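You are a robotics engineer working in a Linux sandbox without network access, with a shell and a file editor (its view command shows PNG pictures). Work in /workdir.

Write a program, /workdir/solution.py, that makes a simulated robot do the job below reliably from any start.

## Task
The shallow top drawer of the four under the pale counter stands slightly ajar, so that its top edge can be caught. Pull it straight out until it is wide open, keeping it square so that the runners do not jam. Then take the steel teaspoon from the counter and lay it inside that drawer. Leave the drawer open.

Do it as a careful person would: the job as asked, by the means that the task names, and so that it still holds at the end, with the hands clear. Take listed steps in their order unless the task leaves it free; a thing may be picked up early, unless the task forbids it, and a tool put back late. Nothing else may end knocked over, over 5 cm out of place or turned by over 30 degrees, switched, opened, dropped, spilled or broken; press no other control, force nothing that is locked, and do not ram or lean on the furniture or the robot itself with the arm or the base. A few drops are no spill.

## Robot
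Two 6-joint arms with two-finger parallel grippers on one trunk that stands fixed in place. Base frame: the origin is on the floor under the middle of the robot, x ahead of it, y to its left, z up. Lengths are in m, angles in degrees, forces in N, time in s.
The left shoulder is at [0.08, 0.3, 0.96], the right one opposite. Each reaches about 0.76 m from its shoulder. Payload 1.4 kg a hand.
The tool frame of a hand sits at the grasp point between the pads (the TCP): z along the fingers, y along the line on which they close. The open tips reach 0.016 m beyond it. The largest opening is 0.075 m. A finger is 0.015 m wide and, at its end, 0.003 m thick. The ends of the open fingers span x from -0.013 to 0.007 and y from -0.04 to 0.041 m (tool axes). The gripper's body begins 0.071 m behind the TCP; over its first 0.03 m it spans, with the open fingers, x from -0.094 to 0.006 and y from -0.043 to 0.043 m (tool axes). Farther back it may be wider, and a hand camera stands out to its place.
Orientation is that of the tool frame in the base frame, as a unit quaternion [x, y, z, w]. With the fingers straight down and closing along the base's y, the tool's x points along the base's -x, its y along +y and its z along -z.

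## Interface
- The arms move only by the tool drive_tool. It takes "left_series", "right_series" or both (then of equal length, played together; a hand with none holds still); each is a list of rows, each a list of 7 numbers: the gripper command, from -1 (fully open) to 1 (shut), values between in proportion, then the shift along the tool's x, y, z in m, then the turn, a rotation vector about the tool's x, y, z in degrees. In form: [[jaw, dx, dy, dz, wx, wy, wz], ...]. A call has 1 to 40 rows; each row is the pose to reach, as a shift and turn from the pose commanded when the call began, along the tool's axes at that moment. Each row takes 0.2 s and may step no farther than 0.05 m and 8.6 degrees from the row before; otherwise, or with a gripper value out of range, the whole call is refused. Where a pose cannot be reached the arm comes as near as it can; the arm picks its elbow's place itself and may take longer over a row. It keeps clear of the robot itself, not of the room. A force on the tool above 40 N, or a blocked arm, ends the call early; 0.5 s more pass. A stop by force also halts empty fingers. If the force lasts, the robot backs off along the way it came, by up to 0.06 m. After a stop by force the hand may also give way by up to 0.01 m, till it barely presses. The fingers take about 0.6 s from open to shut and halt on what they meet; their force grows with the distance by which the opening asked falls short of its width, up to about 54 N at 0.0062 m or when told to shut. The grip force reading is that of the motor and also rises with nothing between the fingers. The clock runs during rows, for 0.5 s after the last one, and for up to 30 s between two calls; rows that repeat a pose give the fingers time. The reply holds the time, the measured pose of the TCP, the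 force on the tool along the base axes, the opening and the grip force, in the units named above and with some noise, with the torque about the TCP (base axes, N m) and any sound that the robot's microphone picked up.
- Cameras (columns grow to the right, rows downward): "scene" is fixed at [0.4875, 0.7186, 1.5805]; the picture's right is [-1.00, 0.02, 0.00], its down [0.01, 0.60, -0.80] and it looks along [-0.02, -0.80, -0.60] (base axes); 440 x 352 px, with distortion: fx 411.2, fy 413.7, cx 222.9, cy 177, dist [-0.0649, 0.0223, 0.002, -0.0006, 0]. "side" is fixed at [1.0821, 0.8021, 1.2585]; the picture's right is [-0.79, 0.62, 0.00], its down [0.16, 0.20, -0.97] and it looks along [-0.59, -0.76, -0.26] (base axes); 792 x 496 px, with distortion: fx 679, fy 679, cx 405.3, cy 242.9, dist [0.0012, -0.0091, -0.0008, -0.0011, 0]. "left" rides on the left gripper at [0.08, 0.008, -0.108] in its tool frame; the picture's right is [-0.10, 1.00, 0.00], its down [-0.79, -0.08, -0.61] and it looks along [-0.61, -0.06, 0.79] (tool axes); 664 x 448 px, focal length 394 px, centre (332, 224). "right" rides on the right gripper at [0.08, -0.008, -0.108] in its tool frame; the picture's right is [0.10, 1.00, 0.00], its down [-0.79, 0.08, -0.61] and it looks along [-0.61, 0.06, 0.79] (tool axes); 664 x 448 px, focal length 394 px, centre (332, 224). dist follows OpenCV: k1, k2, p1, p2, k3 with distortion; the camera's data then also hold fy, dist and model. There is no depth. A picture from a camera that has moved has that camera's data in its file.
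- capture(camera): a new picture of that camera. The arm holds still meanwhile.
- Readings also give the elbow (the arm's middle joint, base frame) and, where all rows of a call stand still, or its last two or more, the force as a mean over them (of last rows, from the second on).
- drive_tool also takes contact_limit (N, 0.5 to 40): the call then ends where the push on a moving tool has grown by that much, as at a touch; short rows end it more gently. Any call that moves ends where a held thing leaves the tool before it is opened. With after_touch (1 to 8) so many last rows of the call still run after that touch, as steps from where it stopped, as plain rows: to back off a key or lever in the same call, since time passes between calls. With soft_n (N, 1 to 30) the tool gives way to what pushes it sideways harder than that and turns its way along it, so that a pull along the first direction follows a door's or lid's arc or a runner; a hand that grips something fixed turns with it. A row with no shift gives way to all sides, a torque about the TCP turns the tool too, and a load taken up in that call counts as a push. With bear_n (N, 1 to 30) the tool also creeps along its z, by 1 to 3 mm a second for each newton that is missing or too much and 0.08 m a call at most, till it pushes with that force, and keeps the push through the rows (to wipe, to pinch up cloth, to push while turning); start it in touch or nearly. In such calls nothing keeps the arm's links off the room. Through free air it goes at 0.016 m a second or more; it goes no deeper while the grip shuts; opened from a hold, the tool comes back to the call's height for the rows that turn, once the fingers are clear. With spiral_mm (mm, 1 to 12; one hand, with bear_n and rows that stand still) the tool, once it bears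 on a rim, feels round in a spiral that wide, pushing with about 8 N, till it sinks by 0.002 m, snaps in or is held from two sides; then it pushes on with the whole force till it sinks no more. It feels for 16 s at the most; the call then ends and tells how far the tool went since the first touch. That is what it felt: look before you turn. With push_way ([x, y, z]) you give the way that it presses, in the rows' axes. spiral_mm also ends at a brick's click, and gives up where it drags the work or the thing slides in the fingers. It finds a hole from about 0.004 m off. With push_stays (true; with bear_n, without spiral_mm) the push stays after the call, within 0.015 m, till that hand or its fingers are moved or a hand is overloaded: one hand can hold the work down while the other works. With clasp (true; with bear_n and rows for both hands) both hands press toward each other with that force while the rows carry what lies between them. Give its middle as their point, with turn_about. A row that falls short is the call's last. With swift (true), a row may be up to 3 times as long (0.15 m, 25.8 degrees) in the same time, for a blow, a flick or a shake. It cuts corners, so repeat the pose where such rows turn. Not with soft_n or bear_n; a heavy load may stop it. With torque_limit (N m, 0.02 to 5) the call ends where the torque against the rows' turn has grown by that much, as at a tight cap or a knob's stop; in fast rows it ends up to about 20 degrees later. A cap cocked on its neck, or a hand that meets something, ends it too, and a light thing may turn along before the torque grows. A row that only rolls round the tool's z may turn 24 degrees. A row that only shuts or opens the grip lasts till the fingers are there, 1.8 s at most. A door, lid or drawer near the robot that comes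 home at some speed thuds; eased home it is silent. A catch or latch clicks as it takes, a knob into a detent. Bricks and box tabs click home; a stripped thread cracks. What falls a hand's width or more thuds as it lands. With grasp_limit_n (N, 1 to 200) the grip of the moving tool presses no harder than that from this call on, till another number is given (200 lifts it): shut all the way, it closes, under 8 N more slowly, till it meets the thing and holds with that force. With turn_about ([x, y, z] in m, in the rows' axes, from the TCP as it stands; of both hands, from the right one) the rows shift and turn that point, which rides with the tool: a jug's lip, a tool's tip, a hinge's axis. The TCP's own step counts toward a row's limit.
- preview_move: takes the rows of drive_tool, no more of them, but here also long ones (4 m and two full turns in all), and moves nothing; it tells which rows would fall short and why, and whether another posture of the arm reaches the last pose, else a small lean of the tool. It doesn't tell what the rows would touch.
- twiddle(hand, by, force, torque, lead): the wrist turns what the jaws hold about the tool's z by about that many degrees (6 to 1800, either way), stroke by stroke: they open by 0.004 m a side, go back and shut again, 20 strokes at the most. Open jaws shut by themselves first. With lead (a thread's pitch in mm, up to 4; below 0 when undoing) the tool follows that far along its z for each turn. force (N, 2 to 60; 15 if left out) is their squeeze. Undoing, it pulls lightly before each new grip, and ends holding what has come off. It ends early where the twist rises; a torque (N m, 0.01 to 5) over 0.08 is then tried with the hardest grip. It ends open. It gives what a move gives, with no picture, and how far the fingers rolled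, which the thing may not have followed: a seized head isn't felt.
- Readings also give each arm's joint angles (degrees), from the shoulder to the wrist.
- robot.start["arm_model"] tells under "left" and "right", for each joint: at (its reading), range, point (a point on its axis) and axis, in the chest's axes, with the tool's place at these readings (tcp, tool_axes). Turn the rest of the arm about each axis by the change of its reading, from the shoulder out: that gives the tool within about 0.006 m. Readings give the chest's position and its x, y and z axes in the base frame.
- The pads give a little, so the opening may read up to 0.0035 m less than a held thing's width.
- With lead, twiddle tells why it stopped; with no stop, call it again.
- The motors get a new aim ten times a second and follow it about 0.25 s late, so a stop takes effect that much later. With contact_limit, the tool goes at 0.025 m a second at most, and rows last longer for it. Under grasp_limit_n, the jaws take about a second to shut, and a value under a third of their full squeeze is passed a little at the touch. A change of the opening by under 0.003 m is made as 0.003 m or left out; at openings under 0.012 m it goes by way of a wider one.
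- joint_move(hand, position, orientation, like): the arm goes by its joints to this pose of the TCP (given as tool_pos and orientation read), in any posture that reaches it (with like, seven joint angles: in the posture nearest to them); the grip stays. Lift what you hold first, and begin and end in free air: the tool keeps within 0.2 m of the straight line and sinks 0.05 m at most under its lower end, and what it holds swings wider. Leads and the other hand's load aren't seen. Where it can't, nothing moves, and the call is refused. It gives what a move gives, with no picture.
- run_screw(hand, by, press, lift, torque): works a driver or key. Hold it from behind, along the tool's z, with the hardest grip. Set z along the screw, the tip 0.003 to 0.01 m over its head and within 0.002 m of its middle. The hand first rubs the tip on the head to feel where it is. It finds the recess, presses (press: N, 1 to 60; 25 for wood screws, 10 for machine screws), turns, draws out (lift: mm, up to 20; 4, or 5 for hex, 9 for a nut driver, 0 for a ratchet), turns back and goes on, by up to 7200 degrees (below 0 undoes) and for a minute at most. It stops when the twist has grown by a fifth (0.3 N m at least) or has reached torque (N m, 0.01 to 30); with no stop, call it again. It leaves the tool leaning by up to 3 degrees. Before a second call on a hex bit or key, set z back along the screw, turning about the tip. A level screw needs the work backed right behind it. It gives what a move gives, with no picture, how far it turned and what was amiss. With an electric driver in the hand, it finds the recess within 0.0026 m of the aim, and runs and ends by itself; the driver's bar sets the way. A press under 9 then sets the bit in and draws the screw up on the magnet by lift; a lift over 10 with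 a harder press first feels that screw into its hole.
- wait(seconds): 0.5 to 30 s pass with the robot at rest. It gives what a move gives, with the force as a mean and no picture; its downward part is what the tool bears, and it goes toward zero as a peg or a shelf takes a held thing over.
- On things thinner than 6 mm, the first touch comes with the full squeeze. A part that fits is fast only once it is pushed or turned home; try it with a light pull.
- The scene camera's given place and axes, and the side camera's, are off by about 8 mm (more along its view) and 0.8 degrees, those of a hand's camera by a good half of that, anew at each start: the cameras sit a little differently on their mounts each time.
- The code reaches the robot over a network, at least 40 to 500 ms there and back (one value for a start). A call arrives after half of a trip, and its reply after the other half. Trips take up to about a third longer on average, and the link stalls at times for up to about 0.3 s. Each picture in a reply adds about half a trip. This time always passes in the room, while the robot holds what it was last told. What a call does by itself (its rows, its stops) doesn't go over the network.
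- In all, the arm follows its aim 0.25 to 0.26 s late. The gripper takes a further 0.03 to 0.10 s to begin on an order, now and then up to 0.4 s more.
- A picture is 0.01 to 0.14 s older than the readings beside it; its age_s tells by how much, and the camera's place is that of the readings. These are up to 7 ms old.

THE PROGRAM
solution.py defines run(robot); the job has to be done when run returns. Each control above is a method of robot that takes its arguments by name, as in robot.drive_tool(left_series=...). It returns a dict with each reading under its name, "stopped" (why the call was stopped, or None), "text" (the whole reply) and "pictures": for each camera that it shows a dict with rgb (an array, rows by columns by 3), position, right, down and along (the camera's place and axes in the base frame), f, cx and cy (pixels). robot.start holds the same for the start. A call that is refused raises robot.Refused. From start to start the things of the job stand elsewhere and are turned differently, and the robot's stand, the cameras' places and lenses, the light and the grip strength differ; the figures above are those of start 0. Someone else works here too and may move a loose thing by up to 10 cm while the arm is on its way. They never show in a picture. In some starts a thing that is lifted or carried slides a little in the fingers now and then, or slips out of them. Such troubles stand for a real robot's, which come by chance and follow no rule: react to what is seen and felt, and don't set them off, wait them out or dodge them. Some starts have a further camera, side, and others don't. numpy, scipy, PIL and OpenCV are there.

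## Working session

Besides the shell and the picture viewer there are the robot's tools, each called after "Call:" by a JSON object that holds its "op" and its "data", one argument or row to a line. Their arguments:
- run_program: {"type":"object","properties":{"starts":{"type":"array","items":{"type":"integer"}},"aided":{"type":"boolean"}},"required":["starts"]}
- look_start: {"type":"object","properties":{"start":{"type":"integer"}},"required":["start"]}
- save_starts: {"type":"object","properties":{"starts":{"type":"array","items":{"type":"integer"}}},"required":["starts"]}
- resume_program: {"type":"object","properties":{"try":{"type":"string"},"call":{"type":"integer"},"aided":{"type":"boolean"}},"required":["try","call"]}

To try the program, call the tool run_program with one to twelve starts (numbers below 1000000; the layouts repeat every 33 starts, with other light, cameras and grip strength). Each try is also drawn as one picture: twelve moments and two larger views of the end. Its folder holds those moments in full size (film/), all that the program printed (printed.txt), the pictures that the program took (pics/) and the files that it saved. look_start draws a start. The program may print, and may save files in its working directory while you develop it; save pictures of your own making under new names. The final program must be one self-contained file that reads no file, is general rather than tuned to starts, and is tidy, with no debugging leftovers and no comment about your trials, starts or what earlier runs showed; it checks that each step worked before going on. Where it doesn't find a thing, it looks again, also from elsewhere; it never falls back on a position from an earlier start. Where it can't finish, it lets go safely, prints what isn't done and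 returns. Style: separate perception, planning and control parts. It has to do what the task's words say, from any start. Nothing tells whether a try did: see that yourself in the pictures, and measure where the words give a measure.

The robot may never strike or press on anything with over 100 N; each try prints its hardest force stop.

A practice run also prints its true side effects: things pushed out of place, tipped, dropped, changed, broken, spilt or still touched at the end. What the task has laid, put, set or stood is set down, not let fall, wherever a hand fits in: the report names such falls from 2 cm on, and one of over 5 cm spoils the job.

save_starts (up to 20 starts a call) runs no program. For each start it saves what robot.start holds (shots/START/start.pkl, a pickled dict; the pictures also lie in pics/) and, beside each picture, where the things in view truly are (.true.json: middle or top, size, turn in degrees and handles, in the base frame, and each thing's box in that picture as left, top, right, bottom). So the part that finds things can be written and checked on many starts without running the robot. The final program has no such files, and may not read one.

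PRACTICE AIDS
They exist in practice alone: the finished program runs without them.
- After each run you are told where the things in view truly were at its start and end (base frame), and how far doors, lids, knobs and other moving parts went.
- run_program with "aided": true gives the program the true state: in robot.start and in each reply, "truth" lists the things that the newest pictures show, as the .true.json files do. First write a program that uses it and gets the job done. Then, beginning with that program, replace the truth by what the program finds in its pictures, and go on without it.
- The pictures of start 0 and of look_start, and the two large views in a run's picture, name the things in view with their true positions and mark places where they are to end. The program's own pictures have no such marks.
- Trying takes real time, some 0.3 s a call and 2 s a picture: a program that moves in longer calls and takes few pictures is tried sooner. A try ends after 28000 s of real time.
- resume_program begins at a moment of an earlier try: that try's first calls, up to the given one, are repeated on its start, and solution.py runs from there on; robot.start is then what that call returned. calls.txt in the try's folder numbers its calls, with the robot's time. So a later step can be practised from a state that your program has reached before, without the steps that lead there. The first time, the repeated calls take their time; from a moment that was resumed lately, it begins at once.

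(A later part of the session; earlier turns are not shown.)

Call:
{"op": "run_program", "data": {
  "starts": [212,213,214,215,216,217,218,219,220,221,222,223],
  "aided": false
}}

```text
start 212: the program ran to its end; ended at 122 s after 56 calls; force stops 0; side effects: none; picture: runs/016_start212/film.png
truly, at the start (base frame, m): top tea counter drawer middle [0.816, -0.126, 0.787], slid to 0.05 (shut 0.0, open 0.475); teaspoon middle [0.625, -0.182, 0.917], turned 134.0 degrees; kitchen timer middle [0.29, -0.53, 0.927], turned -135.0 degrees; dial middle [0.29, -0.53, 0.958], turned to 0.0 degrees (shut 0.0, open 355.0); electric cooking pot heat dial middle [0.525, -0.539, 0.962], turned to 210.0 degrees (shut 210.0, open 0.0); left tea counter cupboard door middle [0.349, -0.383, 0.515], turned to 0.0 degrees (shut 0.0, open 94.0)
truly, at the end (base frame, m): top tea counter drawer middle [0.527, 0.164, 0.787], slid to 0.4591 (shut 0.0, open 0.475); teaspoon middle [0.479, 0.001, 0.775], turned 140.0 degrees; top tea counter drawer inside top [0.573, 0.117, 0.768], turned -135.0 degrees; dial middle [0.29, -0.53, 0.958], turned to 0.0 degrees (shut 0.0, open 355.0); kitchen timer middle [0.29, -0.53, 0.927], turned -135.0 degrees; electric cooking pot heat dial middle [0.525, -0.539, 0.962], turned to 210.0 degrees (shut 210.0, open 0.0); electric cooking pot lid middle [0.617, -0.631, 1.125], turned -135.0 degrees; electric cooking pot middle [0.617, -0.631, 1.005], turned -135.0 degrees
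truly, parts that move: top tea counter drawer slides from 0 (shut) to 475 (open) mm: 50 at the start, 50 to 459.1 on the way, 459.1 at the end; dial turns from 0 (shut) to 355 (open) degrees: 0 at the start, 0 to 0 on the way, 0 at the end; electric cooking pot heat dial turns from 210 (shut) to 0 (open) degrees: 210 at the start, 210 to 210 on the way, 210 at the end; left tea counter cupboard door turns from 0 (shut) to 94 (open) degrees: 0 at the start, 0 to 0 on the way, 0 at the end; second tea counter drawer slides from 0 (shut) to 475 (open) mm: 0 at the start, 0 to 0 on the way, 0 at the end; kettle switch turns from 0 (shut) to 14 (open) degrees: 0 at the start, 0 to 0 on the way, 0 at the end; third tea counter drawer slides from 0 (shut) to 475 (open) mm: 0 at the start, 0 to 0 on the way, 0 at the end
Done: the top drawer is wide open and the teaspoon lies in it.

start 213: the program ran to its end; ended at 154 s after 68 calls; force stops 0; side effects: none; picture: runs/016_start213/film.png
truly, at the start (base frame, m): top tea counter drawer middle [0.851, -0.232, 0.787], slid to 0.05 (shut 0.0, open 0.475); teaspoon middle [0.526, -0.424, 0.917], turned 37.0 degrees; mug middle [0.675, -0.428, 0.957], turned -115.0 degrees; kitchen timer middle [0.325, -0.636, 0.927], turned -135.0 degrees; dial middle [0.325, -0.636, 0.958], turned to 0.0 degrees (shut 0.0, open 355.0); mug middle [0.745, -0.287, 0.957], turned -155.0 degrees; electric cooking pot heat dial middle [0.561, -0.645, 0.962], turned to 210.0 degrees (shut 210.0, open 0.0); left tea counter cupboard door middle [0.385, -0.489, 0.515], turned to 0.0 degrees (shut 0.0, open 94.0)
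truly, at the end (base frame, m): top tea counter drawer middle [0.561, 0.058, 0.787], slid to 0.4598 (shut 0.0, open 0.475); teaspoon middle [0.574, -0.05, 0.775], turned 26.0 degrees; top tea counter drawer inside top [0.608, 0.011, 0.768], turned -135.0 degrees; dial middle [0.325, -0.636, 0.958], turned to 0.0 degrees (shut 0.0, open 355.0); kitchen timer middle [0.325, -0.636, 0.927], turned -135.0 degrees; electric cooking pot heat dial middle [0.561, -0.645, 0.962], turned to 210.0 degrees (shut 210.0, open 0.0); mug middle [0.675, -0.428, 0.957], turned -115.0 degrees; electric cooking pot lid middle [0.653, -0.738, 1.125], turned -135.0 degrees
truly, parts that move: top tea counter drawer slides from 0 (shut) to 475 (open) mm: 50 at the start, 50 to 459.8 on the way, 459.8 at the end; dial turns from 0 (shut) to 355 (open) degrees: 0 at the start, 0 to 0 on the way, 0 at the end; electric cooking pot heat dial turns from 210 (shut) to 0 (open) degrees: 210 at the start, 210 to 210 on the way, 210 at the end; left tea counter cupboard door turns from 0 (shut) to 94 (open) degrees: 0 at the start, 0 to 0 on the way, 0 at the end; second tea counter drawer slides from 0 (shut) to 475 (open) mm: 0 at the start, 0 to 0 on the way, 0 at the end; kettle switch turns from 0 (shut) to 14 (open) degrees: 0 at the start, 0 to 0 on the way, 0 at the end; third tea counter drawer slides from 0 (shut) to 475 (open) mm: 0 at the start, 0 to 0 on the way, 0 at the end
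Done: the top drawer is wide open and the teaspoon lies in it.

start 214: the program ran to its end; ended at 122 s after 62 calls; force stops 0; side effects: none; picture: runs/016_start214/film.png
truly, at the start (base frame, m): top tea counter drawer middle [0.816, -0.196, 0.787], slid to 0.05 (shut 0.0, open 0.475); teaspoon middle [0.614, -0.203, 0.917], turned -69.0 degrees; kitchen timer middle [0.29, -0.601, 0.927], turned -135.0 degrees; dial middle [0.29, -0.601, 0.958], turned to 0.0 degrees (shut 0.0, open 355.0); electric cooking pot heat dial middle [0.525, -0.61, 0.962], turned to 210.0 degrees (shut 210.0, open 0.0); left tea counter cupboard door middle [0.349, -0.454, 0.515], turned to 0.0 degrees (shut 0.0, open 94.0)
truly, at the end (base frame, m): top tea counter drawer middle [0.527, 0.092, 0.787], slid to 0.4579 (shut 0.0, open 0.475); teaspoon middle [0.479, -0.067, 0.775], turned -50.0 degrees; top tea counter drawer inside top [0.574, 0.045, 0.768], turned -135.0 degrees; dial middle [0.29, -0.601, 0.958], turned to 0.0 degrees (shut 0.0, open 355.0); kitchen timer middle [0.29, -0.601, 0.927], turned -135.0 degrees; electric cooking pot heat dial middle [0.525, -0.61, 0.962], turned to 210.0 degrees (shut 210.0, open 0.0); electric cooking pot lid middle [0.617, -0.702, 1.125], turned -135.0 degrees; electric cooking pot middle [0.617, -0.702, 1.005], turned -135.0 degrees
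truly, parts that move: top tea counter drawer slides from 0 (shut) to 475 (open) mm: 50 at the start, 50 to 457.9 on the way, 457.9 at the end; dial turns from 0 (shut) to 355 (open) degrees: 0 at the start, 0 to 0 on the way, 0 at the end; electric cooking pot heat dial turns from 210 (shut) to 0 (open) degrees: 210 at the start, 210 to 210 on the way, 210 at the end; left tea counter cupboard door turns from 0 (shut) to 94 (open) degrees: 0 at the start, 0 to 0 on the way, 0 at the end; second tea counter drawer slides from 0 (shut) to 475 (open) mm: 0 at the start, 0 to 0 on the way, 0 at the end; kettle switch turns from 0 (shut) to 14 (open) degrees: 0 at the start, 0 to 0 on the way, 0 at the end; third tea counter drawer slides from 0 (shut) to 475 (open) mm: 0 at the start, 0 to 0 on the way, 0 at the end
Done: the top drawer is wide open and the teaspoon lies in it.

start 215: the program ran to its end; ended at 127 s after 58 calls; force stops 0; side effects: none; picture: runs/016_start215/film.png
truly, at the start (base frame, m): top tea counter drawer middle [0.851, -0.161, 0.787], slid to 0.05 (shut 0.0, open 0.475); teaspoon middle [0.631, -0.192, 0.917], turned 42.0 degrees; kitchen timer middle [0.325, -0.566, 0.927], turned -135.0 degrees; dial middle [0.325, -0.566, 0.958], turned to 0.0 degrees (shut 0.0, open 355.0); electric cooking pot heat dial middle [0.561, -0.575, 0.962], turned to 210.0 degrees (shut 210.0, open 0.0); left tea counter cupboard door middle [0.385, -0.418, 0.515], turned to 0.0 degrees (shut 0.0, open 94.0)
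truly, at the end (base frame, m): top tea counter drawer middle [0.562, 0.128, 0.787], slid to 0.4589 (shut 0.0, open 0.475); teaspoon middle [0.609, 0.005, 0.775], turned 31.0 degrees; top tea counter drawer inside top [0.609, 0.081, 0.768], turned -135.0 degrees; dial middle [0.325, -0.566, 0.958], turned to 0.0 degrees (shut 0.0, open 355.0); kitchen timer middle [0.325, -0.566, 0.927], turned -135.0 degrees; electric cooking pot heat dial middle [0.561, -0.575, 0.962], turned to 210.0 degrees (shut 210.0, open 0.0); electric cooking pot lid middle [0.653, -0.667, 1.125], turned -135.0 degrees; electric cooking pot middle [0.653, -0.667, 1.005], turned -135.0 degrees
truly, parts that move: top tea counter drawer slides from 0 (shut) to 475 (open) mm: 50 at the start, 50 to 458.9 on the way, 458.9 at the end; dial turns from 0 (shut) to 355 (open) degrees: 0 at the start, 0 to 0 on the way, 0 at the end; electric cooking pot heat dial turns from 210 (shut) to 0 (open) degrees: 210 at the start, 210 to 210 on the way, 210 at the end; left tea counter cupboard door turns from 0 (shut) to 94 (open) degrees: 0 at the start, 0 to 0 on the way, 0 at the end; second tea counter drawer slides from 0 (shut) to 475 (open) mm: 0 at the start, 0 to 0 on the way, 0 at the end; kettle switch turns from 0 (shut) to 14 (open) degrees: 0 at the start, 0 to 0 on the way, 0 at the end; third tea counter drawer slides from 0 (shut) to 475 (open) mm: 0 at the start, 0 to 0 on the way, 0 at the end
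Done: the top drawer is wide open and the teaspoon lies in it.

start 216: the program ran to its end; ended at 137 s after 66 calls; force stops 0; side effects: none; picture: runs/016_start216/film.png
truly, at the start (base frame, m): top tea counter drawer middle [0.816, -0.126, 0.787], slid to 0.05 (shut 0.0, open 0.475); teaspoon middle [0.619, -0.095, 0.917], turned 27.0 degrees; kitchen timer middle [0.29, -0.53, 0.927], turned -135.0 degrees; dial middle [0.29, -0.53, 0.958], turned to 0.0 degrees (shut 0.0, open 355.0); electric cooking pot heat dial middle [0.525, -0.539, 0.962], turned to 210.0 degrees (shut 210.0, open 0.0); left tea counter cupboard door middle [0.349, -0.383, 0.515], turned to 0.0 degrees (shut 0.0, open 94.0); mug middle [0.728, -0.234, 0.957], turned -115.0 degrees
truly, at the end (base frame, m): top tea counter drawer middle [0.527, 0.163, 0.787], slid to 0.4579 (shut 0.0, open 0.475); teaspoon middle [0.569, 0.042, 0.775], turned 18.0 degrees; top tea counter drawer inside top [0.574, 0.116, 0.768], turned -135.0 degrees; dial middle [0.29, -0.53, 0.958], turned to 0.0 degrees (shut 0.0, open 355.0); kitchen timer middle [0.29, -0.53, 0.927], turned -135.0 degrees; electric cooking pot heat dial middle [0.525, -0.539, 0.962], turned to 210.0 degrees (shut 210.0, open 0.0); electric cooking pot lid middle [0.617, -0.631, 1.125], turned -135.0 degrees; electric cooking pot middle [0.617, -0.631, 1.005], turned -135.0 degrees
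truly, parts that move: top tea counter drawer slides from 0 (shut) to 475 (open) mm: 50 at the start, 50 to 458 on the way, 457.9 at the end; dial turns from 0 (shut) to 355 (open) degrees: 0 at the start, 0 to 0 on the way, 0 at the end; electric cooking pot heat dial turns from 210 (shut) to 0 (open) degrees: 210 at the start, 210 to 210 on the way, 210 at the end; left tea counter cupboard door turns from 0 (shut) to 94 (open) degrees: 0 at the start, 0 to 0 on the way, 0 at the end; second tea counter drawer slides from 0 (shut) to 475 (open) mm: 0 at the start, 0 to 0 on the way, 0 at the end; kettle switch turns from 0 (shut) to 14 (open) degrees: 0 at the start, 0 to 0 on the way, 0 at the end; third tea counter drawer slides from 0 (shut) to 475 (open) mm: 0 at the start, 0 to 0 on the way, 0 at the end
Done: the top drawer is wide open and the teaspoon lies in it.

start 217: the program ran to its end; ended at 136 s after 59 calls; force stops 0; side effects: none; picture: runs/016_start217/film.png
truly, at the start (base frame, m): top tea counter drawer middle [0.851, -0.09, 0.787], slid to 0.05 (shut 0.0, open 0.475); teaspoon middle [0.606, -0.152, 0.917], turned -145.0 degrees; kitchen timer middle [0.325, -0.495, 0.927], turned -135.0 degrees; dial middle [0.325, -0.495, 0.958], turned to 0.0 degrees (shut 0.0, open 355.0); electric cooking pot heat dial middle [0.561, -0.504, 0.962], turned to 210.0 degrees (shut 210.0, open 0.0); left tea counter cupboard door middle [0.385, -0.348, 0.515], turned to 0.0 degrees (shut 0.0, open 94.0)
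truly, at the end (base frame, m): top tea counter drawer middle [0.562, 0.199, 0.787], slid to 0.4594 (shut 0.0, open 0.475); teaspoon middle [0.513, 0.041, 0.775], turned 160.0 degrees; top tea counter drawer inside top [0.609, 0.152, 0.768], turned -135.0 degrees; dial middle [0.325, -0.495, 0.958], turned to 0.0 degrees (shut 0.0, open 355.0); kitchen timer middle [0.325, -0.495, 0.927], turned -135.0 degrees; electric cooking pot heat dial middle [0.561, -0.504, 0.962], turned to 210.0 degrees (shut 210.0, open 0.0); electric cooking pot lid middle [0.653, -0.596, 1.125], turned -135.0 degrees; electric cooking pot middle [0.653, -0.596, 1.005], turned -135.0 degrees; induction plate heat dial middle [0.119, -0.77, 0.947], turned to 210.0 degrees (shut 210.0, open 0.0); induction plate middle [0.3, -0.838, 0.942], turned -135.0 degrees
truly, parts that move: top tea counter drawer slides from 0 (shut) to 475 (open) mm: 50 at the start, 50 to 459.4 on the way, 459.4 at the end; dial turns from 0 (shut) to 355 (open) degrees: 0 at the start, 0 to 0 on the way, 0 at the end; electric cooking pot heat dial turns from 210 (shut) to 0 (open) degrees: 210 at the start, 210 to 210 on the way, 210 at the end; left tea counter cupboard door turns from 0 (shut) to 94 (open) degrees: 0 at the start, 0 to 0 on the way, 0 at the end; induction plate heat dial turns from 210 (shut) to 0 (open) degrees: 210 at the start, 210 to 210 on the way, 210 at the end; second tea counter drawer slides from 0 (shut) to 475 (open) mm: 0 at the start, 0 to 0 on the way, 0 at the end; kettle switch turns from 0 (shut) to 14 (open) degrees: 0 at the start, 0 to 0 on the way, 0 at the end; third tea counter drawer slides from 0 (shut) to 475 (open) mm: 0 at the start, 0 to 0 on the way, 0 at the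 end
Done: the top drawer is wide open and the teaspoon lies in it.

start 218: the program ran to its end; ended at 152 s after 68 calls; force stops 0; side effects: none; picture: runs/016_start218/film.png
truly, at the start (base frame, m): top tea counter drawer middle [0.851, -0.161, 0.787], slid to 0.05 (shut 0.0, open 0.475); teaspoon middle [0.416, -0.409, 0.917], turned 31.0 degrees; kitchen timer middle [0.325, -0.566, 0.927], turned -135.0 degrees; dial middle [0.325, -0.566, 0.958], turned to 0.0 degrees (shut 0.0, open 355.0); mug middle [0.587, -0.445, 0.957], turned -115.0 degrees; mug middle [0.658, -0.304, 0.957], turned -155.0 degrees; electric cooking pot heat dial middle [0.561, -0.575, 0.962], turned to 210.0 degrees (shut 210.0, open 0.0); left tea counter cupboard door middle [0.385, -0.418, 0.515], turned to 0.0 degrees (shut 0.0, open 94.0)
truly, at the end (base frame, m): top tea counter drawer middle [0.562, 0.128, 0.787], slid to 0.4588 (shut 0.0, open 0.475); teaspoon middle [0.52, 0.044, 0.775], turned 23.0 degrees; top tea counter drawer inside top [0.609, 0.081, 0.768], turned -135.0 degrees; dial middle [0.325, -0.566, 0.958], turned to 0.0 degrees (shut 0.0, open 355.0); kitchen timer middle [0.325, -0.566, 0.927], turned -135.0 degrees; mug middle [0.587, -0.445, 0.957], turned -115.0 degrees; electric cooking pot heat dial middle [0.561, -0.575, 0.962], turned to 210.0 degrees (shut 210.0, open 0.0); mug middle [0.658, -0.304, 0.957], turned -155.0 degrees; electric cooking pot lid middle [0.653, -0.667, 1.125], turned -135.0 degrees; electric cooking pot middle [0.653, -0.667, 1.005], turned -135.0 degrees
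truly, parts that move: top tea counter drawer slides from 0 (shut) to 475 (open) mm: 50 at the start, 50 to 458.8 on the way, 458.8 at the end; dial turns from 0 (shut) to 355 (open) degrees: 0 at the start, 0 to 0 on the way, 0 at the end; electric cooking pot heat dial turns from 210 (shut) to 0 (open) degrees: 210 at the start, 210 to 210 on the way, 210 at the end; left tea counter cupboard door turns from 0 (shut) to 94 (open) degrees: 0 at the start, 0 to 0 on the way, 0 at the end; second tea counter drawer slides from 0 (shut) to 475 (open) mm: 0 at the start, 0 to 0 on the way, 0 at the end; kettle switch turns from 0 (shut) to 14 (open) degrees: 0 at the start, 0 to 0 on the way, 0 at the end; third tea counter drawer slides from 0 (shut) to 475 (open) mm: 0 at the start, 0 to 0 on the way, 0 at the end; induction plate heat dial turns from 210 (shut) to 0 (open) degrees: 210 at the start, 210 to 210 on the way, 210 at the end
Done: the top drawer is wide open and the teaspoon lies in it.

start 219: the program ran to its end; ended at 141 s after 61 calls; force stops 0; side effects: none; picture: runs/016_start219/film.png
truly, at the start (base frame, m): top tea counter drawer middle [0.886, -0.126, 0.787], slid to 0.05 (shut 0.0, open 0.475); teaspoon middle [0.697, -0.134, 0.917], turned -106.0 degrees; kitchen timer middle [0.361, -0.53, 0.927], turned -135.0 degrees; dial middle [0.361, -0.53, 0.958], turned to 0.0 degrees (shut 0.0, open 355.0); electric cooking pot heat dial middle [0.596, -0.539, 0.962], turned to 210.0 degrees (shut 210.0, open 0.0); left tea counter cupboard door middle [0.42, -0.383, 0.515], turned to 0.0 degrees (shut 0.0, open 94.0)
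truly, at the end (base frame, m): top tea counter drawer middle [0.599, 0.162, 0.787], slid to 0.4569 (shut 0.0, open 0.475); teaspoon middle [0.608, 0.117, 0.775], turned -138.0 degrees; top tea counter drawer inside top [0.646, 0.115, 0.768], turned -135.0 degrees; dial middle [0.361, -0.53, 0.958], turned to 0.0 degrees (shut 0.0, open 355.0); kitchen timer middle [0.361, -0.53, 0.927], turned -135.0 degrees; electric cooking pot heat dial middle [0.596, -0.539, 0.962], turned to 210.0 degrees (shut 210.0, open 0.0); electric cooking pot lid middle [0.688, -0.631, 1.125], turned -135.0 degrees; electric cooking pot middle [0.688, -0.631, 1.005], turned -135.0 degrees; induction plate heat dial middle [0.155, -0.805, 0.947], turned to 210.0 degrees (shut 210.0, open 0.0)
truly, parts that move: top tea counter drawer slides from 0 (shut) to 475 (open) mm: 50 at the start, 50 to 456.9 on the way, 456.9 at the end; dial turns from 0 (shut) to 355 (open) degrees: 0 at the start, 0 to 0 on the way, 0 at the end; electric cooking pot heat dial turns from 210 (shut) to 0 (open) degrees: 210 at the start, 210 to 210 on the way, 210 at the end; left tea counter cupboard door turns from 0 (shut) to 94 (open) degrees: 0 at the start, 0 to 0 on the way, 0 at the end; induction plate heat dial turns from 210 (shut) to 0 (open) degrees: 210 at the start, 210 to 210 on the way, 210 at the end; second tea counter drawer slides from 0 (shut) to 475 (open) mm: 0 at the start, 0 to 0 on the way, 0 at the end; kettle switch turns from 0 (shut) to 14 (open) degrees: 0 at the start, 0 to 0 on the way, 0 at the end; third tea counter drawer slides from 0 (shut) to 475 (open) mm: 0 at the start, 0 to 0 on the way, 0 at the end
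Done: the top drawer is wide open and the teaspoon lies in it.

start 220: the program ran to its end; ended at 139 s after 63 calls; force stops 0; side effects: none; picture: runs/016_start220/film.png
truly, at the start (base frame, m): top tea counter drawer middle [0.851, -0.232, 0.787], slid to 0.05 (shut 0.0, open 0.475); teaspoon middle [0.528, -0.303, 0.917], turned -130.0 degrees; mug middle [0.603, -0.501, 0.957], turned -115.0 degrees; mug middle [0.673, -0.359, 0.957], turned -155.0 degrees; kitchen timer middle [0.325, -0.636, 0.927], turned -135.0 degrees; dial middle [0.325, -0.636, 0.958], turned to 0.0 degrees (shut 0.0, open 355.0); electric cooking pot heat dial middle [0.561, -0.645, 0.962], turned to 210.0 degrees (shut 210.0, open 0.0); left tea counter cupboard door middle [0.385, -0.489, 0.515], turned to 0.0 degrees (shut 0.0, open 94.0)
truly, at the end (base frame, m): top tea counter drawer middle [0.56, 0.059, 0.787], slid to 0.461 (shut 0.0, open 0.475); teaspoon middle [0.599, -0.078, 0.775], turned -120.0 degrees; top tea counter drawer inside top [0.607, 0.012, 0.768], turned -135.0 degrees; dial middle [0.325, -0.636, 0.958], turned to 0.0 degrees (shut 0.0, open 355.0); kitchen timer middle [0.325, -0.636, 0.927], turned -135.0 degrees; mug middle [0.603, -0.501, 0.957], turned -115.0 degrees; electric cooking pot heat dial middle [0.561, -0.645, 0.962], turned to 210.0 degrees (shut 210.0, open 0.0); mug middle [0.673, -0.359, 0.957], turned -155.0 degrees; electric cooking pot lid middle [0.653, -0.738, 1.125], turned -135.0 degrees
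truly, parts that move: top tea counter drawer slides from 0 (shut) to 475 (open) mm: 50 at the start, 50 to 461 on the way, 461 at the end; dial turns from 0 (shut) to 355 (open) degrees: 0 at the start, 0 to 0 on the way, 0 at the end; electric cooking pot heat dial turns from 210 (shut) to 0 (open) degrees: 210 at the start, 210 to 210 on the way, 210 at the end; left tea counter cupboard door turns from 0 (shut) to 94 (open) degrees: 0 at the start, 0 to 0 on the way, 0 at the end; second tea counter drawer slides from 0 (shut) to 475 (open) mm: 0 at the start, 0 to 0 on the way, 0 at the end; kettle switch turns from 0 (shut) to 14 (open) degrees: 0 at the start, 0 to 0 on the way, 0 at the end; third tea counter drawer slides from 0 (shut) to 475 (open) mm: 0 at the start, 0 to 0 on the way, 0 at the end
Done: the top drawer is wide open and the teaspoon lies in it.

start 221: the program ran to its end; ended at 125 s after 59 calls; force stops 0; side effects: none; picture: runs/016_start221/film.png
truly, at the start (base frame, m): top tea counter drawer middle [0.78, -0.161, 0.787], slid to 0.05 (shut 0.0, open 0.475); teaspoon middle [0.543, -0.197, 0.917], turned -40.0 degrees; kitchen timer middle [0.255, -0.566, 0.927], turned -135.0 degrees; dial middle [0.255, -0.566, 0.958], turned to 0.0 degrees (shut 0.0, open 355.0); electric cooking pot heat dial middle [0.49, -0.575, 0.962], turned to 210.0 degrees (shut 210.0, open 0.0); left tea counter cupboard door middle [0.314, -0.418, 0.515], turned to 0.0 degrees (shut 0.0, open 94.0); mug middle [0.7, -0.262, 0.957], turned -115.0 degrees
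truly, at the end (base frame, m): top tea counter drawer middle [0.522, 0.097, 0.787], slid to 0.4149 (shut 0.0, open 0.475); teaspoon middle [0.485, 0.023, 0.775], turned -28.0 degrees; top tea counter drawer inside top [0.569, 0.05, 0.768], turned -135.0 degrees; dial middle [0.255, -0.566, 0.958], turned to 0.0 degrees (shut 0.0, open 355.0); kitchen timer middle [0.255, -0.566, 0.927], turned -135.0 degrees; electric cooking pot heat dial middle [0.49, -0.575, 0.962], turned to 210.0 degrees (shut 210.0, open 0.0); electric cooking pot lid middle [0.582, -0.667, 1.125], turned -135.0 degrees; electric cooking pot middle [0.582, -0.667, 1.005], turned -135.0 degrees; mug middle [0.7, -0.262, 0.957], turned -115.0 degrees
truly, parts that move: top tea counter drawer slides from 0 (shut) to 475 (open) mm: 50 at the start, 50 to 414.9 on the way, 414.9 at the end; dial turns from 0 (shut) to 355 (open) degrees: 0 at the start, 0 to 0 on the way, 0 at the end; electric cooking pot heat dial turns from 210 (shut) to 0 (open) degrees: 210 at the start, 210 to 210 on the way, 210 at the end; left tea counter cupboard door turns from 0 (shut) to 94 (open) degrees: 0 at the start, 0 to 0 on the way, 0 at the end; second tea counter drawer slides from 0 (shut) to 475 (open) mm: 0 at the start, 0 to 0 on the way, 0 at the end; kettle switch turns from 0 (shut) to 14 (open) degrees: 0 at the start, 0 to 0 on the way, 0 at the end; third tea counter drawer slides from 0 (shut) to 475 (open) mm: 0 at the start, 0 to 0 on the way, 0 at the end
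Done: the top drawer is wide open and the teaspoon lies in it.

start 222: the program ran to its end; ended at 150 s after 73 calls; force stops 0; side effects: none; picture: runs/016_start222/film.png
truly, at the start (base frame, m): top tea counter drawer middle [0.922, -0.09, 0.787], slid to 0.05 (shut 0.0, open 0.475); teaspoon middle [0.51, -0.315, 0.917], turned -134.0 degrees; kitchen timer middle [0.396, -0.495, 0.927], turned -135.0 degrees; dial middle [0.396, -0.495, 0.958], turned to 0.0 degrees (shut 0.0, open 355.0); electric cooking pot heat dial middle [0.631, -0.504, 0.962], turned to 210.0 degrees (shut 210.0, open 0.0); left tea counter cupboard door middle [0.455, -0.348, 0.515], turned to 0.0 degrees (shut 0.0, open 94.0); mug middle [0.719, -0.314, 0.957], turned -115.0 degrees
truly, at the end (base frame, m): top tea counter drawer middle [0.634, 0.198, 0.787], slid to 0.4574 (shut 0.0, open 0.475); teaspoon middle [0.539, 0.102, 0.775], turned 168.0 degrees; top tea counter drawer inside top [0.681, 0.151, 0.768], turned -135.0 degrees; dial middle [0.396, -0.495, 0.958], turned to 0.0 degrees (shut 0.0, open 355.0); kitchen timer middle [0.396, -0.495, 0.927], turned -135.0 degrees; electric cooking pot heat dial middle [0.631, -0.504, 0.962], turned to 210.0 degrees (shut 210.0, open 0.0); induction plate heat dial middle [0.19, -0.77, 0.947], turned to 210.0 degrees (shut 210.0, open 0.0); electric cooking pot lid middle [0.723, -0.596, 1.125], turned -135.0 degrees; mug middle [0.719, -0.314, 0.957], turned -115.0 degrees; induction plate middle [0.371, -0.838, 0.942], turned -135.0 degrees; electric cooking pot middle [0.723, -0.596, 1.005], turned -135.0 degrees
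truly, parts that move: top tea counter drawer slides from 0 (shut) to 475 (open) mm: 50 at the start, 50 to 457.5 on the way, 457.4 at the end; dial turns from 0 (shut) to 355 (open) degrees: 0 at the start, 0 to 0 on the way, 0 at the end; electric cooking pot heat dial turns from 210 (shut) to 0 (open) degrees: 210 at the start, 210 to 210 on the way, 210 at the end; left tea counter cupboard door turns from 0 (shut) to 94 (open) degrees: 0 at the start, 0 to 0 on the way, 0 at the end; induction plate heat dial turns from 210 (shut) to 0 (open) degrees: 210 at the start, 210 to 210 on the way, 210 at the end; second tea counter drawer slides from 0 (shut) to 475 (open) mm: 0 at the start, 0 to 0 on the way, 0 at the end; kettle switch turns from 0 (shut) to 14 (open) degrees: 0 at the start, 0 to 0 on the way, 0 at the end; third tea counter drawer slides from 0 (shut) to 475 (open) mm: 0 at the start, 0 to 0 on the way, 0 at the end
Done: the top drawer is wide open and the teaspoon lies in it.

start 223: the program ran to its end; ended at 115 s after 60 calls; force stops 0; side effects: none; picture: runs/016_start223/film.png
truly, at the start (base frame, m): top tea counter drawer middle [0.886, -0.196, 0.787], slid to 0.05 (shut 0.0, open 0.475); teaspoon middle [0.618, -0.283, 0.917], turned -48.0 degrees; kitchen timer middle [0.361, -0.601, 0.927], turned -135.0 degrees; dial middle [0.361, -0.601, 0.958], turned to 0.0 degrees (shut 0.0, open 355.0); electric cooking pot heat dial middle [0.596, -0.61, 0.962], turned to 210.0 degrees (shut 210.0, open 0.0); left tea counter cupboard door middle [0.42, -0.454, 0.515], turned to 0.0 degrees (shut 0.0, open 94.0); mug middle [0.816, -0.288, 0.957], turned -115.0 degrees
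truly, at the end (base frame, m): top tea counter drawer middle [0.596, 0.095, 0.787], slid to 0.4614 (shut 0.0, open 0.475); teaspoon middle [0.546, -0.069, 0.775], turned -56.0 degrees; top tea counter drawer inside top [0.643, 0.048, 0.768], turned -135.0 degrees; dial middle [0.361, -0.601, 0.958], turned to 0.0 degrees (shut 0.0, open 355.0); kitchen timer middle [0.361, -0.601, 0.927], turned -135.0 degrees; electric cooking pot heat dial middle [0.596, -0.61, 0.962], turned to 210.0 degrees (shut 210.0, open 0.0); electric cooking pot lid middle [0.688, -0.702, 1.125], turned -135.0 degrees
truly, parts that move: top tea counter drawer slides from 0 (shut) to 475 (open) mm: 50 at the start, 50 to 461.4 on the way, 461.4 at the end; dial turns from 0 (shut) to 355 (open) degrees: 0 at the start, 0 to 0 on the way, 0 at the end; electric cooking pot heat dial turns from 210 (shut) to 0 (open) degrees: 210 at the start, 210 to 210 on the way, 210 at the end; left tea counter cupboard door turns from 0 (shut) to 94 (open) degrees: 0 at the start, 0 to 0 on the way, 0 at the end; second tea counter drawer slides from 0 (shut) to 475 (open) mm: 0 at the start, 0 to 0 on the way, 0 at the end; kettle switch turns from 0 (shut) to 14 (open) degrees: 0 at the start, 0 to 0 on the way, 0 at the end; third tea counter drawer slides from 0 (shut) to 475 (open) mm: 0 at the start, 0 to 0 on the way, 0 at the end
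Done: the top drawer is wide open and the teaspoon lies in it.
```

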